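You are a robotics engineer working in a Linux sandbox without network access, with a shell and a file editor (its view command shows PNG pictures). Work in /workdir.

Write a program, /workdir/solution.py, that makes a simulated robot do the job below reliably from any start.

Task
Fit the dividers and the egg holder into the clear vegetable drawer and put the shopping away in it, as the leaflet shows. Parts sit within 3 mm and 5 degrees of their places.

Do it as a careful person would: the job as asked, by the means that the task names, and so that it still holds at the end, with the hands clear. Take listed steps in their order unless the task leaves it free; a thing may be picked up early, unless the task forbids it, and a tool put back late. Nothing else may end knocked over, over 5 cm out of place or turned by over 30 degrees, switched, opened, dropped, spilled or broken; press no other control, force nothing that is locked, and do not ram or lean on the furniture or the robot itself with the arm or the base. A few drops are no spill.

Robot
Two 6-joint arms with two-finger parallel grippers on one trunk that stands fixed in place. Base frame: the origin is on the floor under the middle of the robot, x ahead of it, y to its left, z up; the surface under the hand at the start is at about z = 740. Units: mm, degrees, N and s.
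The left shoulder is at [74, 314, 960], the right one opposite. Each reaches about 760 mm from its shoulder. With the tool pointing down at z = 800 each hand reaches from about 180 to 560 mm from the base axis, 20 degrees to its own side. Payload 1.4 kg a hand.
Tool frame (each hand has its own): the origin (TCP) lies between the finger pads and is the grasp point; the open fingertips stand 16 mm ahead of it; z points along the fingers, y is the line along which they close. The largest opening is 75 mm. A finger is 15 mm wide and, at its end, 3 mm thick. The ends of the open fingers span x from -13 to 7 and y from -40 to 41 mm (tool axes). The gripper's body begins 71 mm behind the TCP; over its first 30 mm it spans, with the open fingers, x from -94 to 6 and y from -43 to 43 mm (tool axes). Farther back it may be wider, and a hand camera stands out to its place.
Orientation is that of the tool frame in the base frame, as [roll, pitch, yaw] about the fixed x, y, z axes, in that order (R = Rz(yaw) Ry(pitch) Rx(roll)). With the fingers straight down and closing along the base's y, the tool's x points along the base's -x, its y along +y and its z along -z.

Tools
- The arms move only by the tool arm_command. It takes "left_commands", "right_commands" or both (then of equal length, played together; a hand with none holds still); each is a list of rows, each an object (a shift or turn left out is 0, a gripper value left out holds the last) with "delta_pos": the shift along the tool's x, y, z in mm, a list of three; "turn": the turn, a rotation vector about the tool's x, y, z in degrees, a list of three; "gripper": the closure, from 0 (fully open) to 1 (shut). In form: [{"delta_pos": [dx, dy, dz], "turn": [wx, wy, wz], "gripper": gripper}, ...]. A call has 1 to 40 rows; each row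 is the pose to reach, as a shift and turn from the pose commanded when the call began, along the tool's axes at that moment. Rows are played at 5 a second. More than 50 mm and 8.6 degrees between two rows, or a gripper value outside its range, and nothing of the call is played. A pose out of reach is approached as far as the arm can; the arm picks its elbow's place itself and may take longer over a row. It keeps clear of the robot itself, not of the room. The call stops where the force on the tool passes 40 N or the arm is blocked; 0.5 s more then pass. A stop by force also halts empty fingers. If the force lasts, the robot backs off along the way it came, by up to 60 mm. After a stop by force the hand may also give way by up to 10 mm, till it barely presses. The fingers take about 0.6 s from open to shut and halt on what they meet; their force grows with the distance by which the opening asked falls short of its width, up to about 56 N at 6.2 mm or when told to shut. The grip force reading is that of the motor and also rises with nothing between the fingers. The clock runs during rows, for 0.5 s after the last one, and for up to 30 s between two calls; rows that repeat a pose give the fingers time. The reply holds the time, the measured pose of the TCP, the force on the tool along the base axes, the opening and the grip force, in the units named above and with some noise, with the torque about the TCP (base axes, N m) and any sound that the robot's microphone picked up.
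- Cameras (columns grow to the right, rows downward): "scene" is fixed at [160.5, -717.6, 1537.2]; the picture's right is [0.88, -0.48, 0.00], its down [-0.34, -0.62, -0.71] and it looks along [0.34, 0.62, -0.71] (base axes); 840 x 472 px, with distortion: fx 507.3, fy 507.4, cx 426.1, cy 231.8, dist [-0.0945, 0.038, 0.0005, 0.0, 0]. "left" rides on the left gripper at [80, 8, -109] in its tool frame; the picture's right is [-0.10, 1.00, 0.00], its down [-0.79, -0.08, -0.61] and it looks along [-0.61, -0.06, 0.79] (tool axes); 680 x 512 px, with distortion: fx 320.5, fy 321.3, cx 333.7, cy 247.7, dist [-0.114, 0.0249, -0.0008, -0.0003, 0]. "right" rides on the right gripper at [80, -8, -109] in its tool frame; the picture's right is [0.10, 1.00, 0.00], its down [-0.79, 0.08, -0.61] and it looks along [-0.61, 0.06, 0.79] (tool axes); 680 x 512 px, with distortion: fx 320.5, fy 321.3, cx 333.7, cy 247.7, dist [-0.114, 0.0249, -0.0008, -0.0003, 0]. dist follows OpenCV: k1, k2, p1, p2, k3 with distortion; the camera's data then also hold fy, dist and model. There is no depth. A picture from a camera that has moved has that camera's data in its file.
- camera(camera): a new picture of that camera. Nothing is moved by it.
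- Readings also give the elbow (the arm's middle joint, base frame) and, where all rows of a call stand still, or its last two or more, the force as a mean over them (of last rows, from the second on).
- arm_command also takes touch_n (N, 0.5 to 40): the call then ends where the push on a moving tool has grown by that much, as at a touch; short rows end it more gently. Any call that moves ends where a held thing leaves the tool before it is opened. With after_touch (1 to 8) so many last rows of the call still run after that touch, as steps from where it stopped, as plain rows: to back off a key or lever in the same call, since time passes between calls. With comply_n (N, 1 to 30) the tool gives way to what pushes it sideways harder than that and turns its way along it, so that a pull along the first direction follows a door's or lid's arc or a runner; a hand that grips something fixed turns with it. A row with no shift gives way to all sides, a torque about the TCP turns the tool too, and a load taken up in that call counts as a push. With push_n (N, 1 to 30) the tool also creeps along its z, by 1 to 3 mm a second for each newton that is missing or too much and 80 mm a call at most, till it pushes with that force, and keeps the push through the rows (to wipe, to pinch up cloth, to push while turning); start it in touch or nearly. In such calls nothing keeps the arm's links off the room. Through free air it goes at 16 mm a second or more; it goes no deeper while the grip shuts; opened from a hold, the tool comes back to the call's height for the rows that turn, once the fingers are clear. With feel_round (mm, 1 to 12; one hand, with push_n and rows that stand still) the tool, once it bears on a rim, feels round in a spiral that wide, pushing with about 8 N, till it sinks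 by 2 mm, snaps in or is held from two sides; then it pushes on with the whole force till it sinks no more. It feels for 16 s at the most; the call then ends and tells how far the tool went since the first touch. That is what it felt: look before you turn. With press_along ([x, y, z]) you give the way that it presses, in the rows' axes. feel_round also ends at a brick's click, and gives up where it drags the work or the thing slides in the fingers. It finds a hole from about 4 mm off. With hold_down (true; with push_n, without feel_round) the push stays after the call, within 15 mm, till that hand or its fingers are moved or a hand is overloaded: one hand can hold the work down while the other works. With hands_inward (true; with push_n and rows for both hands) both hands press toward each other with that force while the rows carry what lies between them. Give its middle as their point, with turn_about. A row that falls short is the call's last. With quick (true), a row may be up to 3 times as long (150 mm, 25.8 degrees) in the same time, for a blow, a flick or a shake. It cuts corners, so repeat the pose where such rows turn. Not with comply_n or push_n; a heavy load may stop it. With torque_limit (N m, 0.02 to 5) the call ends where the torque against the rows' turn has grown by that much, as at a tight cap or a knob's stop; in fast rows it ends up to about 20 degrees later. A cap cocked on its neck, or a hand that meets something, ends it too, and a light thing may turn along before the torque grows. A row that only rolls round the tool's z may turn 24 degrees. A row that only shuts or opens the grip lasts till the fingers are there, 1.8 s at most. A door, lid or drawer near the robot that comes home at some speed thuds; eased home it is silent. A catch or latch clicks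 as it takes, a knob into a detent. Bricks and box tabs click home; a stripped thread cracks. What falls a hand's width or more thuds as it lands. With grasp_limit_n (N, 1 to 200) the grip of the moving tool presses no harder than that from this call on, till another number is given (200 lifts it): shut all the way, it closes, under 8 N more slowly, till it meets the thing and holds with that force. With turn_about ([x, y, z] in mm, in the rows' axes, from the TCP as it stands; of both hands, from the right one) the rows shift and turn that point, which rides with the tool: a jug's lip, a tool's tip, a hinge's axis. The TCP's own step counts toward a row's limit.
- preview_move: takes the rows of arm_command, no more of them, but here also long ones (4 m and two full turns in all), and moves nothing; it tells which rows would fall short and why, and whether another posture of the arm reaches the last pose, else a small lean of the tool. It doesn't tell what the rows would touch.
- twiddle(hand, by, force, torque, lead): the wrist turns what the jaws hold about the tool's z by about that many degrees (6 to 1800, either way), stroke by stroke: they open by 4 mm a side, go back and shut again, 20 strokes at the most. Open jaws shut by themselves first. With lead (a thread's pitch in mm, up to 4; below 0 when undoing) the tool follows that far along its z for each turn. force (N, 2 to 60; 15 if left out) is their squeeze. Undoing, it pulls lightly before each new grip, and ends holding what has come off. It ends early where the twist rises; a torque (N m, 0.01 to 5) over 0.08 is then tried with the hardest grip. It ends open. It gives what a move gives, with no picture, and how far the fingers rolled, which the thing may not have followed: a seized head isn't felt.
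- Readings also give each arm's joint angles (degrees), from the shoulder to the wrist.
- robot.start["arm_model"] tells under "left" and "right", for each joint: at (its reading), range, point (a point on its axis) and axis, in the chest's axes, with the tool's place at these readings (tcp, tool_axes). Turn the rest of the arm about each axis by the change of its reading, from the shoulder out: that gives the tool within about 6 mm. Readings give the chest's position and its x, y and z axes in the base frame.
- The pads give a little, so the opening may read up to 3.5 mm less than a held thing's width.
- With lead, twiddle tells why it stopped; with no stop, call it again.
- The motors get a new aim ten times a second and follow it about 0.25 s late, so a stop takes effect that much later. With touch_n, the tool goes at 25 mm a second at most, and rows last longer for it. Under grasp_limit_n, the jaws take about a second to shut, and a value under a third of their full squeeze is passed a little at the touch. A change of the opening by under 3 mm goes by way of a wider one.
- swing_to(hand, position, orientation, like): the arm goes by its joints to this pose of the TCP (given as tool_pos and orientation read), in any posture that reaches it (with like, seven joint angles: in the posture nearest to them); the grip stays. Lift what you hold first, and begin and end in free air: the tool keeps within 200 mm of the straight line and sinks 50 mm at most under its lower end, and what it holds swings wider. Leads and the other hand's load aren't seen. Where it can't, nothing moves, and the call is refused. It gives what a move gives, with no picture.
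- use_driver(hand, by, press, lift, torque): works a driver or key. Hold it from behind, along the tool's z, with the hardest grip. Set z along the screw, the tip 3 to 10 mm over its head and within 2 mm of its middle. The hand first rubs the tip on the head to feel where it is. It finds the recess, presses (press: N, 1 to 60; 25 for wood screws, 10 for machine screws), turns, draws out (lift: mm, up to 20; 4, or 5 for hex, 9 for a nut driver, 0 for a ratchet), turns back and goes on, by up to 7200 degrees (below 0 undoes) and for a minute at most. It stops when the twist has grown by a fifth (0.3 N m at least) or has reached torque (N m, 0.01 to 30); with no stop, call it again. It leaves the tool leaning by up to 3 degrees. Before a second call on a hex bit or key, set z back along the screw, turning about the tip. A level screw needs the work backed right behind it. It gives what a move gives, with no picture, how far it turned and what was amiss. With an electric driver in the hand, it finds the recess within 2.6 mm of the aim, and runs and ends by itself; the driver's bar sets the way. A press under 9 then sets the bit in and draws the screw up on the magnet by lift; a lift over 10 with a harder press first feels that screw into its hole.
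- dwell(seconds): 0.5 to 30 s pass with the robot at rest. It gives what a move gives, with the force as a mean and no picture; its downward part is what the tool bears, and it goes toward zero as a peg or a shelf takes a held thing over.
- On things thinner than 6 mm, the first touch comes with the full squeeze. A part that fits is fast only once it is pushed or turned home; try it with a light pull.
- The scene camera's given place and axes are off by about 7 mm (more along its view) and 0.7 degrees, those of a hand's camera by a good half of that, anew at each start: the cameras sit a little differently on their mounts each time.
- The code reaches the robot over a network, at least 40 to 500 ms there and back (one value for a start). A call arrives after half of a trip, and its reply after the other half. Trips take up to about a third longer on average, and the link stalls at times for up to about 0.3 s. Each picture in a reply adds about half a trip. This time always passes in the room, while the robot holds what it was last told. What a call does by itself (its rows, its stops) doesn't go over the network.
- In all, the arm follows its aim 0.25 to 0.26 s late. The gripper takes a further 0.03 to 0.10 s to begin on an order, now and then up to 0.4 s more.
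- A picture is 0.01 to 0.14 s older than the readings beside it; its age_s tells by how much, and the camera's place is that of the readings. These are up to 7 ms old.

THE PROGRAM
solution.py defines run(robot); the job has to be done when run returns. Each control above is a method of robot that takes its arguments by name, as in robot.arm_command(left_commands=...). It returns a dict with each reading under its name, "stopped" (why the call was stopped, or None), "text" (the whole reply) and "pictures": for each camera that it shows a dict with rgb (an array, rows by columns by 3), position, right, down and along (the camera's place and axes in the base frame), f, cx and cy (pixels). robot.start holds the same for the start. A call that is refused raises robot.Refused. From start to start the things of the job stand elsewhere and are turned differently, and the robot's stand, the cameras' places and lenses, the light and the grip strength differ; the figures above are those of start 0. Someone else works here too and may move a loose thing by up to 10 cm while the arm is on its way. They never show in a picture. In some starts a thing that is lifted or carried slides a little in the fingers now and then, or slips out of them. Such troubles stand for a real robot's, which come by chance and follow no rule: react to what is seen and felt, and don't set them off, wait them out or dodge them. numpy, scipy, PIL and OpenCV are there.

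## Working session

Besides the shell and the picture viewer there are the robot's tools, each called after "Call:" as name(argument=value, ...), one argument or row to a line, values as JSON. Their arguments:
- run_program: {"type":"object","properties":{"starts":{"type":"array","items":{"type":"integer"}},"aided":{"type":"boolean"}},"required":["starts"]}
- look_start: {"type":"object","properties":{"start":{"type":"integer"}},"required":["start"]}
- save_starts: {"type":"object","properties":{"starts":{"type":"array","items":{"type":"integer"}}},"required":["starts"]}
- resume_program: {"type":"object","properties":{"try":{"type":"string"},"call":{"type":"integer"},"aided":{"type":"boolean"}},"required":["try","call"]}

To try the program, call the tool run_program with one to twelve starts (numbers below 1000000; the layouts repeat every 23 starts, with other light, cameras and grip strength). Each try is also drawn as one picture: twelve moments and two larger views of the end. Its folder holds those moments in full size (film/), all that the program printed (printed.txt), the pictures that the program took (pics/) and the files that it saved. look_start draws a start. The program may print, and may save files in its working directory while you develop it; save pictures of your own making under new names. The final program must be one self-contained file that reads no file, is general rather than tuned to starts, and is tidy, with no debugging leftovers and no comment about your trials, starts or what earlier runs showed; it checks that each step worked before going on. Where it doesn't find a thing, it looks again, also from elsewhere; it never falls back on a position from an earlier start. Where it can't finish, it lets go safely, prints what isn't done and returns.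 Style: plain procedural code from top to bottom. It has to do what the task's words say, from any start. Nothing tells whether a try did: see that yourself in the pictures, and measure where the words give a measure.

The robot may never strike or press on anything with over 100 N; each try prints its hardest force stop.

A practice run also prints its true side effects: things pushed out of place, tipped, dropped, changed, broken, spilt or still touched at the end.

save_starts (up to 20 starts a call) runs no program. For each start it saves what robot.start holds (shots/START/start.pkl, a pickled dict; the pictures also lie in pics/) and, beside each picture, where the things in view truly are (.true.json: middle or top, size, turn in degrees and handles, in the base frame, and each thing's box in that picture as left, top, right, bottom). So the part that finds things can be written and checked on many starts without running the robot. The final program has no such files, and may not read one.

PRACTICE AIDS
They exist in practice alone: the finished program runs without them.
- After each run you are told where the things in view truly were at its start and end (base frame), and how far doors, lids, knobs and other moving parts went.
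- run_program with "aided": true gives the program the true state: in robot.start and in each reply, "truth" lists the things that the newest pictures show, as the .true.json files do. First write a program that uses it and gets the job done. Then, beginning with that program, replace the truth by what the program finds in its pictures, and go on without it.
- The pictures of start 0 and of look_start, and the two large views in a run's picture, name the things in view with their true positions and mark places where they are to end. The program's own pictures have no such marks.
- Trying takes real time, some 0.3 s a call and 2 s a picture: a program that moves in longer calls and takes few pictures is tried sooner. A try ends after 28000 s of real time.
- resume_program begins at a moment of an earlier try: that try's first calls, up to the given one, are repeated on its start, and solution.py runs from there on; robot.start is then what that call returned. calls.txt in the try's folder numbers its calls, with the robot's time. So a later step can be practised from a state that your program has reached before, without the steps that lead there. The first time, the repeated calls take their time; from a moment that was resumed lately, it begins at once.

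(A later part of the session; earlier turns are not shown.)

```bash
cd /workdir; cat dev/src/40_vision.py
```

```text
# ---------------------------------------------------------------- seeing

RANDOM = np.random.default_rng(0)


def project(view, points):
    """Pixels of points given in the camera's frame; those that it can't see land far outside."""
    lens = view['lens']
    k1, k2, p1, p2, k3 = lens['dist']
    depth = np.maximum(points[..., 2], 1e-3)
    x, y = points[..., 0] / depth, points[..., 1] / depth
    seen = (x * x + y * y < 3.5) & (depth > 15)
    x, y = np.where(seen, x, -2.5), np.where(seen, y, -2.5)
    r = x * x + y * y
    bulge = 1 + r * (k1 + r * (k2 + r * k3))
    column = lens['f'] * (x * bulge + 2 * p1 * x * y + p2 * (r + 2 * x * x)) + lens['cx']
    row = lens['fy'] * (y * bulge + p1 * (r + 2 * y * y) + 2 * p2 * x * y) + lens['cy']
    return np.where(seen[..., None], np.stack([column, row], -1), -999.0)


def pixel(image, at):
    """Nearest pixels; outside the picture, those of its border."""
    height, width = image.shape[:2]
    row, column = np.clip(at[..., 1] + 0.5, 0, height - 1).astype(int), np.clip(at[..., 0] + 0.5, 0, width - 1).astype(int)
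    return image.reshape(height * width, *image.shape[2:]).take(row * width + column, 0)


def colour_match(colours, which, shade=0.0):
    """How well colours fit their ranges, from 0 to 1; shade allows them to be that much darker."""
    ranges = COLOUR_RANGE[np.asarray(which, int)] - np.float32([[shade, 0], [0, 0], [0, 0]])
    excess = np.maximum(np.maximum(ranges[..., 0] - colours, colours - ranges[..., 1]), 0) / COLOUR_SOFT
    return np.exp(-0.5 * norm(excess) ** 2)


def mask_robot(view):
    """Marks the border of the picture and the pixels that the robot may cover."""
    mask = np.zeros(view['colour'].shape[:2], np.uint8)
    cv2.rectangle(mask, (0, 0), (mask.shape[1] - 1, mask.shape[0] - 1), 1, 5)
    to_camera = inverse(where(view['camera']))
    for hand, arm in ARMS.items():
        balls = hand_balls(arm['opening'])
        points = carry(to_camera @ where(hand), balls[:, :3])
        for finger in np.split(points[:2 * len(FINGER_POINTS)], 2):
            for low, high in ((-15, 17), (-33, -13), (-70, -29)):
                at = project(view, finger[(FINGER_POINTS[:, 2] > low) & (FINGER_POINTS[:, 2] < high)])
                if (at > -999).all():
                    hull = cv2.convexHull(at.round().astype(np.int32))
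                    cv2.fillConvexPoly(mask, hull, 1)
                    cv2.polylines(mask, [hull], True, 1, int(2 + 5 * view['lens']['f'] / norm(finger[0])))
        links = arm_balls(hand, arm['joints'])
        points = np.vstack([points[-len(BODY_BALLS):], carry(to_camera, links[:, :3])])
        for at, point, radius in zip(project(view, points), points, np.r_[BODY_BALLS[:, 3], links[:, 3]]):
            if at[0] > -999 and point[2] > 2 * radius:
                cv2.circle(mask, tuple(at.astype(int).tolist()), int((radius + 4) * view['lens']['f'] / point[2]), 1, -1)
    view['masked'] = mask > 0


def make_view(camera, picture):
    """Prepares a picture: its colours relative to the table's wood, and what the robot hides."""
    if camera in ARMS:
        take_reading(camera, picture_pose(picture) @ inverse(THINGS[camera + ' camera']['base']))
    rgb = cv2.GaussianBlur(picture['rgb'].astype(np.float32), (0, 0), 0.8) + 6
    red, green, blue = np.moveaxis(np.log(rgb), -1, 0)
    colour = np.dstack([(red + green + blue) / 3, red - blue, green - (red + blue) / 2])
    view = dict(camera=camera + ' camera', lens={key: picture[key] for key in ('f', 'fy', 'cx', 'cy', 'dist')}, colour=colour,
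                arms=postures(), pose=where(camera + ' camera'))
    mask_robot(view)
    table = np.stack(grid(span(240, 820, 8), span(-720, 650, 8), [TABLE_Z]), -1)
    at = project(view, carry(inverse(where(view['camera'])), table))
    at = at[~pixel(view['masked'], at)]
    sample = pixel(colour, at)
    at = at[(abs(sample[:, 1] - 0.65) < 0.3) & (abs(sample[:, 2] - 0.03) < 0.09)]
    eye = THINGS[view['camera']]
    if len(at) > 30:
        eye['wood'] = np.median(pixel(colour, at), 0), np.median(pixel(rgb, at), 0)
    wood_colour, wood_rgb = eye.get('wood', (np.float32([4.1, 0.6, 0.03]), np.float32([80, 62, 45])))
    view.update(colour=(colour - wood_colour).astype(np.float16), light=(2000 * rgb / wood_rgb).astype(np.uint16))
    DEBUG(view.update(picture=picture) if '__OFFLINE__' in globals() else None)
    return view


def postures():
    return {hand: (arm['joints'], arm['opening']) for hand, arm in ARMS.items()}


def return_to(arms):
    """Sets the filter's arms to postures that they once had."""
    for hand, (q, opening) in arms.items():
        advance_arm(hand, q)
        ARMS[hand]['opening'] = opening


def outline(view, kind, poses):
    """Outline samples of a kind at a stack of poses in the camera's frame.

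    Returns for each sample: its pose's number, its edge, the outward way in the thing's frame,
    the pixel, the outward way in the picture, and pixels per mm."""
    edges = kind['edges']
    eyes = inverse(poses)[:, :3, 3]
    first = eyes @ edges[:, 3:6].T - (edges[:, :3] * edges[:, 3:6]).sum(1)
    second = eyes @ edges[:, 6:9].T - (edges[:, :3] * edges[:, 6:9]).sum(1)
    which, k = np.nonzero((first * second < 0) & ((first > 0) | (edges[:, 10] == 0)))
    edges = edges[k]
    outward = unit(edges[:, 3:6] * abs(second[which, k, None]) + edges[:, 6:9] * abs(first[which, k, None]))
    edges[:, :3] += edges[:, 11:12] * outward
    axes = poses[which, :3, :3]
    point = np.einsum('nij,nj->ni', axes, edges[:, :3]) + poses[which, :3, 3]
    way = np.einsum('nij,nj->ni', axes, outward)
    at = project(view, point)
    tangent = unit(project(view, point + 0.2 * unit(np.cross(point, way))) - at)
    normal = np.c_[tangent[:, 1], -tangent[:, 0]]
    scale = ((project(view, point + 0.2 * way) - at) * normal).sum(1) / 0.2
    return which, edges, outward, at, normal, scale


def room_solids(names, known=None):
    """The solids of these things: for each the pose of its middle in the base frame, and its row."""
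    poses, rows = [np.zeros((0, 4, 4))], [np.zeros((0, 8))]
    for name in names:
        solids = THINGS[name]['kind']['solids']
        poses.append(locate(name, known)[0] @ shift(*solids[:, :3].T))
        rows.append(solids)
    return np.concatenate(poses), np.concatenate(rows)


def hidden(points, eye, solids):
    """Which of the points have a solid between them and the eye."""
    poses, rows = solids
    to_solid = inverse(poses)
    start = carry(to_solid, points)
    way = carry(to_solid, eye[None]) - start + 1e-9
    ends = np.stack([(sign * (rows[:, None, 3:6] + 0.5) - start) / way for sign in (-1, 1)])
    enter, leave = np.maximum(ends.min(0).max(-1), 1.5 / norm(way)), np.minimum(ends.max(0).min(-1), 1)
    s, k = np.nonzero(enter < leave)
    share = enter[s, k] + (leave - enter)[s, k] * np.array([[0.25], [0.5], [0.75]])
    inside = solid_distance(rows[s], start[s, k] + share[..., None] * way[s, k]).min(0) < 0.5
    return np.isin(np.arange(len(points)), k[inside])


def edge_candidates(view, at, normal, colours, reach, masked):
    """The likeliest edges along each sample's normal: their offsets (pixels) and weights."""
    steps = np.arange(-reach - 3, reach + 4)
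    line = at[:, None] + steps[:, None] * normal[:, None]
    profile = 0
    for aside in (-1.5, 0, 1.5):
        spots = (line + aside * normal[:, None, ::-1] * (1, -1)).astype(np.float32)
        profile = profile + cv2.remap(view['light'], spots[..., 0], spots[..., 1], cv2.INTER_LINEAR,
                                      borderMode=cv2.BORDER_REPLICATE).astype(np.float32)
    slope = norm(profile[:, 4:-2] - profile[:, 2:-4])
    before, middle, after = slope[:, :-2], slope[:, 1:-1], slope[:, 2:]
    offset = steps[4:-4] + np.clip((before - after) / (2 * (before - 2 * middle + after) - 1e-9), -0.5, 0.5)
    lit, shaded = (colour_match(pixel(view['colour'], line), colours[:, None], shade) for shade in (0, 1.1))
    match = 0.15 * lit + 0.85 * shaded
    inner, outer = np.maximum(match[:, 1:-7], match[:, 2:-6]), match[:, 7:-1]
    contrast = middle / norm(profile[:, 4:-4])
    weight = contrast ** 2 / (contrast ** 2 + 0.04 ** 2) * inner * (1 - 0.25 * outer)
    weight *= (middle > before) & (middle >= after) & ~(masked & pixel(view['masked'], line[:, 4:-4]))
    best = np.argsort(-weight, 1)[:, :4]
    return np.take_along_axis(offset, best, 1), np.take_along_axis(weight, best, 1)


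def fit_outline(view, kind, camera, pose, solids, mean, cov):
    """Fits a kind's outline to a picture, given a prior on the shift and turn from its pose.

    Returns None where too little of it is in sight."""
    start = pose @ from_six(mean)
    _, edges, outward, at, normal, scale = outline(view, kind, (inverse(camera) @ start)[None])
    masked = kind is not KINDS['fingers']
    keep = np.flatnonzero(~pixel(view['masked'], at) if masked else at[:, 0] > 0)
    cells = np.c_[at[keep] // 5, normal[keep] > 0]
    keep = keep[np.unique(cells, axis=0, return_index=True)[1]]
    keep = keep[~hidden(carry(start, edges[keep, :3]), camera[:3, 3], solids)]
    if len(keep) < 8:
        return None
    edges, outward, at, normal, scale = (a[keep] for a in (edges, outward, at, normal, scale))
    rate = scale[:, None] * np.c_[outward, np.radians(np.cross(edges[:, :3], outward))]
    spread = np.percentile(np.sqrt(((rate @ cov) * rate).sum(1).clip(0)), 90)
    offset, weight = edge_candidates(view, at, normal, edges[:, 9], int(np.clip(2.5 * spread + 5, 6, 60)), masked)
    noise = np.hypot(0.5, kind['rough'] * scale)
    values, vectors = np.linalg.eigh(cov)
    root = vectors * np.sqrt(values.clip(0))
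    white = rate @ root

    def closeness(guess, blur):
        miss = (offset - (guess @ white.T)[..., None]) / np.hypot(noise, blur)[:, None]
        return weight * np.exp(-0.5 * miss ** 2)

    def merit(guess, blur):
        return np.log(closeness(guess, blur).max(-1) + 0.2).sum(-1) - (guess ** 2).sum(-1)

    guesses, width = np.zeros((1, 6)), 1.3
    while spread * width > 1.5:
        drawn = guesses[RANDOM.integers(len(guesses), size=400)] + RANDOM.normal(size=(400, 6)) * width
        drawn, width = np.vstack([guesses, drawn]), width / 2
        guesses = drawn[np.argsort(-merit(drawn, spread * width * 0.7))[:12]]
    for blur in (1.5, 1.0, 0.7, 0.5, 0.3, 0, 0):
        close = closeness(guesses, blur)
        share = close / (close.sum(-1, keepdims=True) + 0.08) / (noise ** 2 + blur ** 2)[:, None] / 3
        normal_matrix = np.einsum('gn,ni,nj->gij', share.sum(-1), white, white) + np.eye(6)
        guesses = np.linalg.solve(normal_matrix, ((share * offset).sum(-1) @ white)[..., None])[..., 0]
    best = np.argmax(merit(guesses, 0))
    information = rate.T @ (share[best].sum(-1)[:, None] * rate)
    return dict(count=len(keep), support=closeness(guesses[best], 1.0).max(-1).mean(), surprise=norm(guesses[best]),
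                change=root @ guesses[best], information=information,
                pull=rate.T @ (share[best] * offset).sum(-1) + information @ mean,
                DEBUG=(edges, outward, at, normal, scale, offset, close[best], rate))


def shaped_things():
    return [name for name, thing in THINGS.items() if thing['kind'] and thing['kind'] is not KINDS['fingers']
            and not thing.get('lost')]


def solids_around(name, known=None):
    return room_solids([other for other in shaped_things() if other != name and 'fingers' not in name], known)


def holds_by_edges(hand):
    return ARMS[hand]['holds'] in RACK_PLACES and ARMS[hand]['gripped'] > 30


def to_fit(view):
    """The things whose outlines are to be fitted to a picture, the large ones first."""
    hand = THINGS[view['camera']]['parent']
    edge_on = [name for name in RACK_PLACES if hand and ARMS[hand]['holds'] == name and not holds_by_edges(hand)]
    fingers = [hand + ' fingers'] if hand and ARMS[hand]['opening'] > FULL_OPEN - 0.6 else []
    return fingers + sorted((name for name in shaped_things() if name not in edge_on + ['rack']),
                            key=lambda name: -THINGS[name]['kind']['size'])


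def fit_all(view, names):
    """Updates the filter with the outline of each of these things that is in sight; returns their fits."""
    prior_mean, prior_cov = FILTER['mean'].copy(), FILTER['cov'].copy()
    for _ in range(3):
        mask_robot(view)
        known, fits = {}, {}
        camera, camera_twist = locate(view['camera'], known)
        mean, cov = prior_mean.copy(), prior_cov.copy()
        for name in names:
            pose, twist = locate(name, known)
            kind = THINGS[name]['kind']
            change = np.linalg.solve(adjoint(pose), twist - camera_twist)
            expected, shared = change @ (mean - FILTER['mean']), cov @ change.T
            fit = fit_outline(view, kind, camera, pose, solids_around(name, known), expected, change @ shared)
            if fit is None:
                continue
            fits[name] = fit
            fit['good'] = fit['support'] > 0.42 and fit['surprise'] < 5
            if fit['good']:
                floor = np.diag(np.repeat([1, np.degrees(1 / kind['size'])], 3) ** 2) * (0.15 + kind['rough'] / 2) ** 2
                soften = inverse(np.eye(6) + fit['information'] @ floor)
                information, pull = soften @ fit['information'], soften @ fit['pull']
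                gain = shared @ inverse(np.eye(6) + information @ change @ shared)
                mean = mean + gain @ (pull - information @ expected)
                cov = cov - gain @ information @ shared.T
        FILTER.update(mean=mean, cov=(cov + cov.T) / 2)
        view['pose'] = where(view['camera'])
        if norm(to_six(inverse(camera) @ view['pose']) * (1, 1, 1, 4, 4, 4)) < 4:
            break
    return fits


def stray_of(name):
    """How far a thing may have slid in the fingers or been nudged, and along which axes."""
    parent, size = THINGS[name]['parent'], THINGS[name]['kind']['size']
    if parent in ARMS:
        return [5, 0.1, 6, 0.2, 10, 0.2], where(parent)
    if name in RACK_PLACES:
        return [0.3, 0, 3, 0, 120 / size, 0] if parent == 'drawer' else [2, 1, 3, 1, 120 / size, 0.3], where(name)
    if parent == 'egg holder':
        return [0.5, 0.5, 1.5, 10, 10, 0], where(name) @ shift(0, 0, 16)
    lean = 4 * (sort_of(name) in ('egg', 'mandarin'))
    return [5, 5, 1.0 * (parent is not None), lean, lean, 200 / size], where(name)


def has_strayed(view, name, fit):
    """Whether the picture shows a thing clearly better a little aside of where it is thought to be."""
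    held = THINGS[name]['parent'] in ARMS
    enough, resting = 20 + 10 * held + 40 * (name == 'egg holder'), name in RACK_PLACES and not held
    if fit['count'] < enough or 'fingers' in name or (fit['good'] and fit['support'] > (0.5 if resting else 0.7)):
        return False
    spread = spread_of(name, *stray_of(name))
    wider = fit_outline(view, THINGS[name]['kind'], view['pose'], where(name), solids_around(name), np.zeros(6),
                        spread @ spread.T + np.diag(doubt(name, view['camera']) ** 2))
    return bool(wider) and wider['support'] > max(0.55, fit['support'] + (0.12 if fit['surprise'] < 5 else -0.03))


def track(view, may_stray=True, names=None):
    """Takes a picture into the filter, all of it or only some things. Returns the fit of each thing in sight."""
    now = postures()
    return_to(view['arms'])
    before, names = snapshot(), names or to_fit(view)
    fits = fit_all(view, names)
    strays = [name for name, fit in fits.items() if may_stray and has_strayed(view, name, fit)]
    if strays:
        DEBUG('  strays', {name: round(fits[name]['support'], 2) for name in strays})
        FILTER.update(before)
        for name in strays:
            loosen(name, *stray_of(name))
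        fits = fit_all(view, names)
    return_to(now)
    return fits


def edge_maps(view):
    """How much every second pixel looks like an edge (0 to 250), for eight ways of its normal."""
    if 'edge maps' not in view:
        light = cv2.GaussianBlur(view['light'].astype(np.float32), (0, 0), 1.0)
        across, down = (cv2.Sobel(light, -1, *way) / 4 / norm(light)[..., None] for way in ((1, 0), (0, 1)))
        slopes = [(2500 * np.minimum(norm(across * np.cos(a) + down * np.sin(a)), 0.1)).astype(np.uint8)
                  for a in np.float32(np.arange(8) * np.pi / 8)]
        ridges = [cv2.dilate(cv2.subtract(slopes[k], slopes[k - 4]), np.ones((3, 3))) for k in range(8)]
        view['edge maps'] = np.dstack([cv2.GaussianBlur(ridge, (0, 0), 1.5)[::2, ::2] for ridge in ridges])
    return view['edge maps']


def colour_score(view, kind, poses):
    """For poses in the camera's frame: the summed match of the spots in sight, and their number."""
    at = project(view, carry(poses, kind['spots'][:, :3]))
    seen = ~pixel(view['masked'], at)
    return (colour_match(pixel(view['colour'], at), kind['spots'][:, 3]) * seen).sum(1), seen.sum(1)


def outline_score(view, kind, poses):
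    """The same for the outline."""
    sparse = dict(edges=kind['edges'][np.random.default_rng(0).permutation(len(kind['edges']))[:450]])
    which, edges, _, at, normal, _ = outline(view, sparse, poses)
    seen = ~pixel(view['masked'], at)
    which, edges, at, normal = which[seen], edges[seen], at[seen], normal[seen]
    way = np.round(np.arctan2(normal[:, 1], normal[:, 0]) * 8 / np.pi).astype(int) % 8
    score = pixel(edge_maps(view), at / 2)[np.arange(len(at)), way] / 250
    score *= colour_match(pixel(view['colour'], at - 4 * normal), edges[:, 9])
    return np.bincount(which, score, len(poses)), np.bincount(which, minlength=len(poses))


def pooled(scorer, views, kind, poses, slack):
    """A score's mean over all that the pictures show of each pose; slack favours what is well seen."""
    sums = np.zeros((2, len(poses)))
    for view in views:
        to_camera = inverse(view['pose'])
        middles = carry(to_camera, poses[:, :3, 3])
        margin = kind['size'] * view['lens']['f'] / norm(middles)[:, None]
        at = project(view, middles)
        near = ((at > -margin) & (at < view['masked'].shape[::-1] + margin)).all(1)
        near = np.flatnonzero(near & (norm(middles) < 1.9 * view['lens']['f'] + kind['size']))
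        batch = 4000 if scorer is colour_score else 300
        for start in range(0, len(near), batch):
            some = near[start:start + batch]
            sums[:, some] += scorer(view, kind, to_camera @ poses[some])
    return sums[0] / (sums[1] + slack)


def on_table(x, y, yaw=0.0):
    return shift(x, y, TABLE_Z) @ spin(Z, yaw)


def propose(views, kind, places, turns, wanted):
    """The likeliest poses of a kind, well apart from each other, among these places and turns."""
    middle = dict(spots=kind['spots'][[np.argmin(norm(carry(turns[0], kind['spots'][:, :3])[:, :2]))]], size=0)
    places = places[pooled(colour_score, views, middle, places @ turns[0], 0.3) > 0.25]
    colour = np.array([pooled(colour_score, views, kind, places @ turn, 0.3 * len(kind['spots'])) for turn in turns])
    turn, place = np.nonzero(colour > 0.4 * colour.max(initial=0))
    poses, colour = places[place] @ turns[turn], colour[turn, place]
    colour *= 1 - 0.8 * pooled(colour_score, views, dict(kind, spots=kind['around']), poses, 0.1)
    best = np.argsort(-colour)[:1500]
    poses, score = poses[best], pooled(outline_score, views, kind, poses[best], 25) * colour[best]
    chosen = []
    while len(chosen) < wanted and score.max(initial=0) > 0.02:
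        chosen.append(poses[np.argmax(score)])
        score[norm(poses[:, :3, 3] - chosen[-1][:3, 3]) < 20] = 0
    return chosen


def refine(views, name, pose, solids, turns):
    """Fits the place of a thing, and by about so much its turns about its own axes, to all the pictures together."""
    spread = np.linalg.solve(adjoint(np.eye(4)), adjoint(middle_of(name))) * (3, 3, 3, *turns)
    mean, cov = np.zeros(6), spread @ spread.T
    for view in views * 2:
        fit = fit_outline(view, KINDS[sort_of(name)], view['pose'], pose, solids, mean, cov)
        if fit and fit['support'] > 0.3:
            mean = mean + fit['change']
            cov = cov @ inverse(np.eye(6) + fit['information'] @ cov) + spread @ spread.T / 9
    return pose @ from_six(mean)


def confirm(views, kind, pose, solids):
    """How well the pictures bear out a kind at about this pose, from 0 to 1."""
    cov = np.diag(np.square([3, 3, 1.5, 0.4, 0.4, 3 if kind['period'] else 0.01]))
    fits = [(view, fit_outline(view, kind, view['pose'], pose, solids, np.zeros(6), cov)) for view in views]
    fits = [(view, fit) for view, fit in fits if fit]
    if not fits:
        return 0.0
    support = sum(fit['support'] * fit['count'] for _, fit in fits) / (sum(fit['count'] for _, fit in fits) + 10)
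    return support * np.sqrt(pooled(colour_score, [view for view, _ in fits], kind, pose[None], 0.1)[0])


def distance_to(solids, points):
    """Distance from each point to the nearest solid."""
    least = np.full(len(points), 999.0)
    for pose, row in zip(*solids):
        least = np.minimum(least, solid_distance(row, carry(inverse(pose), points)))
    return least


def free_places(leave_out=()):
    """Places all over the table on which no known thing stands."""
    places = on_table(*grid(span(215, 850, 5), span(-790, 660, 5)))
    solids = room_solids([name for name in shaped_things() if name not in leave_out])
    return places[distance_to(solids, places[:, :3, 3] + 8 * Z) > 12]


def without_dividers(view):
    """The picture with the dividers masked that are known."""
    mask = view['masked'].astype(np.uint8)
    for name in set(RACK_PLACES) & set(shaped_things()):
        at = project(view, carry(inverse(view['pose']) @ where(name), THINGS[name]['kind']['edges'][:, :3]))
        if (at > -999).any():
            hull = cv2.convexHull(at[at[:, 0] > -999].astype(np.int32))
            cv2.polylines(cv2.fillConvexPoly(mask, hull, 1), [hull], True, 1, 7)
    return dict(view, masked=mask > 0)


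def green_at(x, z):
    return dict(spots=np.c_[x, 0 * x, z, 0 * x + COLOUR['green']], size=x.max())


def fallen_plate(views, half):
    """The pose of its middle in which a plate of this half length best covers the green that is not accounted for."""
    views = [without_dividers(view) for view in views]
    along, up = grid(span(-1, 1, 0.25), span(-1, 1, 0.5))
    rim = np.maximum(abs(along), abs(up)) == 1
    inside, outside = green_at(along * (half - 5), up * 30), green_at(along[rim] * (half + 4), up[rim] * 39)
    points = np.stack(grid(span(200, 850, 8), span(-650, 650, 8), TABLE_Z + span(2, 90, 11)), -1)
    green = pooled(colour_score, views, green_at(np.zeros(1), np.zeros(1)), shift(*points.T), 0.5)
    tries = np.c_[RANDOM.choice(points[np.argsort(-green)[:min(max((green > 0.7).sum(), 200), 2000)]], 8000),
                  RANDOM.uniform((0, -10, 20), (360, 10, 100), (8000, 3))]
    for scatter in 0.75 ** np.arange(10):
        poses = shift(*tries[:, :3].T) @ spin(Z, tries[:, 3]) @ spin(Y, tries[:, 4]) @ spin(X, tries[:, 5])
        best = np.argsort(pooled(colour_score, views, outside, poses, 5) - pooled(colour_score, views, inside, poses, 15))[:40]
        tries = np.vstack([tries[best], RANDOM.choice(tries[best], 1000) + scatter * RANDOM.normal(0, (6, 6, 6, 6, 5, 10), (1000, 6))])
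    return poses[best[0]]


def fallen_divider(views, name, solids):
    """The poses in which a divider may have come to lie, with either edge as its top. Its length is
    taken to point about as it did before."""
    half = THINGS[name]['kind']['solids'][0, 3]
    poses = fallen_plate(views, half) @ spin(Y, np.arange(0, 360, 180.0 if half > 40 else 90.0))
    poses = poses[np.argmax(poses[:, :3, 0] @ where(name)[:3, 0])] @ spin(X, np.array([0, 180.0])) @ inverse(middle_of(name))
    return [refine(views, name, pose, solids, (5, 150 / half, 150 / half)) for pose in poses]


def find(names, views, places, yaws=None, may_topple=False):
    """Looks for things of one kind at these places; returns the names of those that it found."""
    sort = sort_of(names[0])
    kind, solids = KINDS[sort], room_solids([name for name in shaped_things() if name not in names])
    yaws = np.arange(0, kind['period'] or 1, 8.0) if yaws is None else np.array(yaws)
    poses = propose(views, kind, places, spin(Z, yaws), len(names) + 4)
    scored = [(confirm(views, kind, pose, solids), pose) for pose in poses]
    for tilt in TOPPLES[sort][1] if may_topple and sort in TOPPLES else ():
        poses = propose(views, kind, places, toppled(sort, tilt, np.arange(0, 360, 20.0)), 8)
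        poses = [refine(views, sort, pose, solids, (9, 9, 0)) for pose in poses]
        scored += [(confirm(views, kind, pose, solids) - 0.05, pose) for pose in poses]
    if may_topple and names[0] in RACK_PLACES:
        scored += [(confirm(views, kind, pose, solids) - 0.15, pose) for pose in fallen_divider(views, names[0], solids)]
    scored.sort(key=lambda pair: -pair[0])
    DEBUG(names[0], ' '.join('%.2f(%d,%d,%d,%d,t%d)' % (score, *pose[:3, 3], heading(pose), slant(pose)) for score, pose in scored[:len(names) + 4]))
    found = []
    for score, pose in scored:
        alike = [name for name in shaped_things() if THINGS[name]['kind'] is kind and (name in found or name not in names)]
        if score > 0.3 and len(found) < len(names) and distance_to(room_solids(alike), (pose @ middle_of(sort))[None, :3, 3] + Z)[0] > 12:
            found.append(names[len(found)])
            set_thing(found[-1], None, pose, [5, 5, 0.3, 0, 0, 4 if kind['period'] else 0])
    return found
```

```bash
cd /workdir; cat dev/src/70_survey.py; cat dev/src/30_filter.py
```

```text
# ---------------------------------------------------------------- finding everything

SHOPPING = {'egg': 6, 'mandarin': 4, 'rice cake': 2, 'radish': 1, 'bottle': 2}
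# Where the left hand looks at the table from (x, y, z, azimuth, tilt); the right one mirrors it.
LOOKOUTS = [(300, 560, 980, 15, 0), (300, 260, 980, 0, 0), (340, 60, 1000, -25, 10), (480, 90, 1020, -25, 24),
            (470, 120, 980, -75, 22), (540, 360, 1000, 0, 25), (400, 400, 980, 10, 10), (460, 500, 1000, 45, 18)]


def all_named(sort):
    return ['%s %d' % (sort, k + 1) for k in range(SHOPPING[sort])]


def missing(names):
    return [name for name in names if name not in shaped_things()]


def sweep(robot, turn):
    """Pictures of the whole table, with the hands turned by so much from their usual lookouts."""
    views = []
    for hand, side in SIDE.items():
        park(robot, OTHER[hand])
        for x, y, z, azimuth, tilt in np.array(LOOKOUTS, float):
            q = joints_for(hand, moved(pointing(azimuth * side + turn, tilt), (x, y * side + turn, z)))
            if joint_room(q) > 0 and route(hand, q) is not None:
                travel(robot, hand, q)
                set_fingers(robot, hand, FULL_OPEN)
                views.append(take_view(robot, hand))
        park(robot, hand)
    return views


def track_all(views):
    for view in views:
        fits = track(view)
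        DEBUG_FITS(view, fits, [])


def sightings(views):
    """Where each picture by itself seems to show the drawer, the clearest first, as the picture and the pose."""
    kind, trials = KINDS['drawer'], []
    places, leeway = on_table(*grid(span(380, 680, 10), span(-300, 300, 10))), np.diag(np.square([12, 12, 10, 3, 3, 3]))
    for view in views:
        for pose in propose([view], kind, places, spin(Z, span(-20, 20, 4)), 2):
            fit = fit_outline(view, kind, view['pose'], pose, room_solids([]), np.zeros(6), leeway)
            if fit and fit['support'] > 0.5:
                trials.append((fit['count'] * (fit['support'] - 0.45), view, pose))
    return [trial[1:] for trial in sorted(trials, key=lambda trial: -trial[0])]


def lock_on(name, views):
    """Finds the drawer in one hand's pictures, and with it the errors of that arm's readings. These are
    some degrees at first, so several sightings are followed up and the one that all pictures bear out is kept."""
    before, outcomes = snapshot(), []
    for first, pose in sightings(views)[:6]:
        FILTER.update(mean=before['mean'].copy(), cov=before['cov'].copy())
        set_thing(name, None, pose, [25, 25, 0.3, 0, 0, 4])
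        others = sorted((view for view in views if view is not first),
                        key=lambda view: -outline_score(view, KINDS['drawer'], inverse(view['pose'][None]) @ pose)[1][0])
        for view in [first] + others:
            track(view, False)
        after = snapshot()
        fits = list(filter(None, (track(view, False).get(name) for view in views)))
        support = sum(fit['count'] * fit['support'] for fit in fits) / (sum(fit['count'] for fit in fits) + 20)
        outcomes.append((support, pose, after))
    DEBUG('  lock on', name, np.round([outcome[0] for outcome in outcomes], 2))
    support, pose, after = max(outcomes, key=lambda outcome: outcome[0], default=(0, np.eye(4), before))
    THINGS[name]['base'] = pose
    FILTER.update(after)
    return support > 0.55


def find_drawer(views):
    """Locks both arms on to the drawer; tells whether each has seen it."""
    twins = {'left': 'drawer', 'right': 'drawer 2'}
    for name in twins.values():
        set_thing(name, None, np.eye(4), np.zeros(6))
        THINGS[name]['lost'] = True
    before = snapshot()
    for hand, name in twins.items():
        THINGS[name]['lost'] = False
        locked = lock_on(name, [view for view in views if view['camera'] == hand + ' camera'])
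        THINGS[name]['lost'] = True
        if not locked:
            FILTER.update(before)
            return False
    THINGS['drawer']['lost'] = False
    unite('drawer', 'drawer 2')
    for view in views:
        track(view, False)
    return True


def find_rest(views):
    """Looks in the pictures for all that is not found yet; tells whether nothing is missing any more."""
    x, y = where('drawer')[:2, 3]
    if missing(['leaflet']):
        find(['leaflet'], views, on_table(*grid(x + span(150, 280, 5), y + span(-130, 80, 6))), span(-14, 14, 2))
    if missing(['rack']) and find(['rack'], views, on_table(*grid(span(230, 450, 4), span(-300, 220, 8))), 90 + span(-15, 15, 1.5)):
        for name, (x, y) in RACK_PLACES.items():
            set_thing(name, 'rack', shift(x, y, RACK_FLOOR), [1.5, 0.7, 0.3, 1, 0.2, 0.3])
    loose = [['egg holder'], ['carton'], *map(all_named, ['radish', 'rice cake', 'bottle', 'mandarin'])]
    for names in filter(None, map(missing, loose)):
        find(names, views, free_places())
    track_all(views)
    if missing(all_named('egg')):
        holes = [] if missing(['carton']) else [where('carton') @ carton_holes()]
        find(missing(all_named('egg')), views, np.vstack([free_places()] + holes))
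        track_all(views)
    return not missing(sum(loose, ['leaflet', 'rack']) + all_named('egg'))


def survey(robot):
    """Finds the things, and with them the errors of the cameras and arms."""
    views = []
    for turn in (0, 20, -20):
        views += sweep(robot, turn)
        if ('drawer' in shaped_things() or find_drawer(views)) and find_rest(views):
            break
    if missing(['drawer', 'leaflet', 'rack']):
        raise Setback('not found: %s' % ', '.join(missing(['drawer', 'leaflet', 'rack'])))
    FILTER['table'] = Delaunay(np.vstack([carry(where(name), thing_balls(name, 20)[:, :3])[:, :2] for name in shaped_things()]))


def haunts(name, points, radius):
    """Where a lost thing may stand: within a radius of some points, also in the seats made for it."""
    sort = sort_of(name)
    places = [free_places([other for other in THINGS if THINGS[other]['parent'] == name])]
    if sort in GRIPS:
        parent, seats = seats_of(name)
        places.append(where(parent) @ seats)
    if name in RACK_PLACES:
        x, y = RACK_PLACES[name]
        return np.vstack([places[-1], where('rack') @ shift(x + span(-20, 20, 4), y, RACK_FLOOR)])
    if sort in GRIPS:
        places.append(where('drawer') @ shift(*grid(span(-100, 100, 5), span(-170, 170, 5)), FLOOR))
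    if sort == 'egg' and not missing(['carton']):
        places.append(where('carton') @ carton_holes())
    places = np.vstack(places)
    return places[(norm(places[:, None, :2, 3] - points[:, :2]) < radius).any(1)]


def peek(robot, point, distance, turn, hand=None):
    """A picture of a point from the nearer hand, or the given one; None where it has no view of it."""
    hand = hand or min(ARMS, key=lambda hand: norm(SHOULDER[hand] - point))
    park(robot, OTHER[hand])
    q = viewpoint(hand, point, distance, robot_balls(OTHER[hand]), turn)
    if q is None or route(hand, q) is None:
        return None
    travel(robot, hand, q)
    set_fingers(robot, hand, FULL_OPEN)
    return take_view(robot, hand)


def seek(robot, name):
    """Looks for a lost thing where it was, then from other sides, then all over the table."""
    thing = THINGS[name]
    thing['sought in vain'] = thing.get('sought in vain', 0) + 1
    points = np.array([where(name)[:3, 3], thing.get('last stood', where(name))[:3, 3]])
    points[:, 2] = TABLE_Z + 25
    points = points[:1] if norm(points[0] - points[1]) < 100 else points[::-1]
    views, yaws = [], [0.0] if name in RACK_PLACES else None
    for turns in ([0, 45], [-45], None):
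        new = [peek(robot, point, 330, turn) for point in points for turn in turns] if turns else sweep(robot, 0)
        track_all(filter(None, new))
        views += filter(None, new)
        if views and find([name], views, haunts(name, points, 170 if turns else 999), yaws, True):
            thing.update({'lost': False, 'sought in vain': 0})
            tips = 5 if sort_of(name) in TOPPLES else 1 + slant(where(name)) / 45
            loosen(name, [0, 0, 2, tips, tips, 0], where(name) @ middle_of(name))
            for view in views:
                track(view, False, [name])
            if name != 'drawer' and (abs(relative(name, 'drawer')[:2, 3]) < (INNER_X, INNER_Y)).all():
                hang_on(name, 'egg holder' if sort_of(name) == 'egg' and seat_under(name) is not None else 'drawer')
            DEBUG('  found', name, where(name)[:3, 3], 'tilt %.0f' % slant(where(name)), 'was', points[-1])
            return


def seek_lost(robot):
    """Seeks all that is lost and still whole, the large things first."""
    lost = [name for name, thing in THINGS.items()
            if thing.get('lost') and not thing.get('broken') and thing.get('sought in vain', 0) < 2]
    for name in sorted(lost, key=lambda name: -THINGS[name]['kind']['size']):
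        seek(robot, name)
# ---------------------------------------------------------------- the filter
# Its state is the error of each arm's readings and a small shift and turn of each thing. A thing
# hangs on a parent (nothing, a hand or another thing); the cameras are things without a shape.

FILTER = {}
THINGS = {}
ARMS = {}

# An arm's errors: joint offsets, sag per N m, and a part that changes with the posture.
OFFSET, SAG, PLAY = slice(0, 6), slice(6, 12), slice(12, 18)
PLAY_SD = np.array([0.07, 0.06, 0.06, 0.1, 0.1, 0.1])
ARM_SD = np.r_[0.8, 0.8, 0.8, 3, 3, 3, 0, 0.04, 0.07, 0.25, 0.3, 0, PLAY_SD]
USUAL_SAG = np.array([0, 0.06, 0, 0.55, 0.95, 0])
PLAY_REACH = 25.0
# How far friction keeps each motor behind its aim, and backlash each joint behind its motor.
FRICTION_LAG = np.array([0.15, 0.41, 0.29, 0.22, 0.21, 0.23])
BACKLASH = np.array([0.1, 0.04, 0.03, 0.01, 0.08, 0.05])


def add_state(sd):
    """Adds independent values to the state; returns where they are."""
    count = len(FILTER['mean'])
    FILTER['mean'] = np.r_[FILTER['mean'], np.zeros(len(sd))]
    FILTER['cov'] = np.pad(FILTER['cov'], (0, len(sd)))
    where = slice(count, count + len(sd))
    FILTER['cov'][where, where] = np.diag(np.square(sd))
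    return where


def snapshot():
    return dict(mean=FILTER['mean'].copy(), cov=FILTER['cov'].copy())


def set_thing(name, parent, pose, sd):
    """Says anew where a thing is relative to its parent, and how surely (along its own axes)."""
    if name not in THINGS:
        THINGS[name] = dict(kind=KINDS.get(sort_of(name)), slot=add_state(np.zeros(6)), moves=0)
    thing = THINGS[name]
    thing.update(parent=parent, base=pose)
    FILTER['mean'][thing['slot']] = 0
    FILTER['cov'][thing['slot']] = 0
    FILTER['cov'][:, thing['slot']] = 0
    loosen(name, sd)


def spread_of(name, sd, frame=None):
    """Shifts and turns along a thing's own axes that equal the given ones along those of a frame."""
    spread = np.diag(np.array(sd, float))
    return spread if frame is None else np.linalg.solve(adjoint(where(name)), adjoint(frame) @ spread)


def loosen(name, sd, frame=None):
    """The thing may have moved by about so much, along its own axes or those of a frame."""
    slot, spread = THINGS[name]['slot'], spread_of(name, sd, frame)
    FILTER['cov'][slot, slot] += spread @ spread.T


def reading_error(hand, q):
    """How far the joints stand from their readings, and the torque that makes them sag."""
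    errors = FILTER['mean'][ARMS[hand]['slot']]
    torque = gravity_torque(hand, q, ARMS[hand]['load'])
    kept = np.exp(-norm(q - ARMS[hand]['joints']) / PLAY_REACH)[..., None]
    return errors[OFFSET] + (USUAL_SAG + errors[SAG]) * torque + errors[PLAY] * kept, torque


def arm_base(hand):
    """Leads from where the arm is read to be to where its shoulder truly holds it."""
    return where(hand + ' shoulder') @ shift(*-SHOULDER[hand])


def true_tool(hand, q):
    return arm_base(hand) @ forward(hand, q + reading_error(hand, q)[0])


def joints_for(hand, tool):
    """Joint readings at which the tool truly has this pose (or these poses)."""
    true = backward(hand, inverse(arm_base(hand)) @ tool)
    return true - reading_error(hand, true - FILTER['mean'][ARMS[hand]['slot']][OFFSET])[0]


def take_reading(hand, tool):
    """Notes the joint angles that a reading of the tool's pose stands for."""
    arm = ARMS[hand]
    q = backward(hand, tool)
    if np.isfinite(q).all():
        advance_arm(hand, q - BACKLASH * np.clip(np.nan_to_num(backward(hand, arm['aim']) - q) / FRICTION_LAG, -1, 1))


def advance_arm(hand, q):
    """Brings the filter to a new posture of the arm; what was known of the old one fades."""
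    arm = ARMS[hand]
    kept = np.exp(-norm(q - arm['joints']) / PLAY_REACH)
    play = np.arange(arm['slot'].start, arm['slot'].stop)[PLAY]
    FILTER['mean'][play] *= kept
    FILTER['cov'][play] *= kept
    FILTER['cov'][:, play] *= kept
    FILTER['cov'][play, play] += (1 - kept ** 2) * PLAY_SD ** 2
    arm['joints'] = q


def locate(name, known=None):
    """The pose of a hand or thing in the base frame, and its twist for each value of the state."""
    known = {} if known is None else known
    if name in known:
        return known[name]
    pose, twist = np.eye(4), np.zeros((6, len(FILTER['mean'])))
    if name in ARMS:
        q = ARMS[name]['joints']
        error, torque = reading_error(name, q)
        links, axes = arm_links(name, q + error)
        pose, twist = locate(name + ' shoulder', known)
        links, twist = pose @ shift(*-SHOULDER[name]) @ np.array(links), twist.copy()
        joints = np.stack([adjoint(link)[:, 3:] @ axis for link, axis in zip(links, axes)], 1)
        twist[:, ARMS[name]['slot']] = np.c_[joints, joints * torque, joints]
        pose = links[-1]
    elif name is not None:
        thing = THINGS[name]
        pose, twist = locate(thing['parent'], known)
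        pose, twist = pose @ thing['base'] @ from_six(FILTER['mean'][thing['slot']]), twist.copy()
        twist[:, thing['slot']] += adjoint(pose)
    known[name] = pose, twist
    return known[name]


def where(name):
    return locate(name)[0]


def relative(name, parent):
    return inverse(where(parent)) @ where(name)


def doubt(name, other):
    """Standard deviation of a thing's pose relative to another one, along its own axes."""
    pose, twist = locate(name)
    change = np.linalg.solve(adjoint(pose), twist - locate(other)[1])
    return np.sqrt(np.diag(change @ FILTER['cov'] @ change.T).clip(0))


def hang_on(name, parent):
    """From now on the thing moves with another parent; what is known of its place is kept."""
    (pose, twist), (parent_pose, parent_twist) = locate(name), locate(parent)
    thing = THINGS[name]
    change = np.eye(len(FILTER['mean']))
    change[thing['slot']] = np.linalg.solve(adjoint(pose), twist - parent_twist)
    FILTER['cov'] = change @ FILTER['cov'] @ change.T
    FILTER['mean'][thing['slot']] = 0
    thing.update(parent=parent, base=inverse(parent_pose) @ pose)


def unite(name, twin):
    """Two things are one and the same; the twin is forgotten."""
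    (pose, twist), (twin_pose, twin_twist) = locate(name), locate(twin)
    change = np.linalg.solve(adjoint(pose), twist - twin_twist)
    shared = FILTER['cov'] @ change.T
    gain = shared @ inverse(change @ shared + np.diag(np.square([1, 1, 1, 0.3, 0.3, 0.3])))
    FILTER['mean'] += gain @ to_six(inverse(pose) @ twin_pose)
    FILTER['cov'] -= gain @ shared.T
    del THINGS[twin]


def read_pose(reply, hand):
    pose = shift(*reply[hand + '_tool_pos'])
    pose[:3, :3] = Rotation.from_euler('xyz', reply[hand + '_orientation'], degrees=True).as_matrix()
    return pose


def picture_pose(picture):
    u, _, v = np.linalg.svd(np.array([picture['right'], picture['down'], picture['along']]).T)
    pose = shift(*picture['position'])
    pose[:3, :3] = u @ v
    return pose


def start_filter(start):
    THINGS.clear()
    FILTER.update(mean=np.zeros(0), cov=np.zeros((0, 0)))
    set_thing('scene camera', None, picture_pose(start['pictures']['scene']), [5, 5, 9, 0.5, 0.5, 0.5])
    set_thing('stand', None, shift(60, 0, 960) @ spin(Y, -0.6), [8, 5, 3, 0.3, 0.5, 0.3])
    for hand, side in SIDE.items():
        tool = read_pose(start, hand)
        q = backward(hand, tool)
        set_thing(hand + ' shoulder', 'stand', shift(0, 300 * side, 0), [3, 3, 2, 0.2, 0.2, 0])
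        ARMS[hand] = dict(slot=add_state(ARM_SD), joints=q, aim=tool, droop=np.zeros(6),
                          opening=start[hand + '_grip_width'], holds=None, load=0.0, eased=tool)
        set_thing(hand + ' camera', hand, inverse(tool) @ picture_pose(start['pictures'][hand]), [3, 3, 5.5, 0.3, 0.3, 0.3])
        set_thing(hand + ' fingers', hand, np.eye(4), np.zeros(6))
        THINGS[hand + ' fingers']['kind'] = KINDS['fingers']
```

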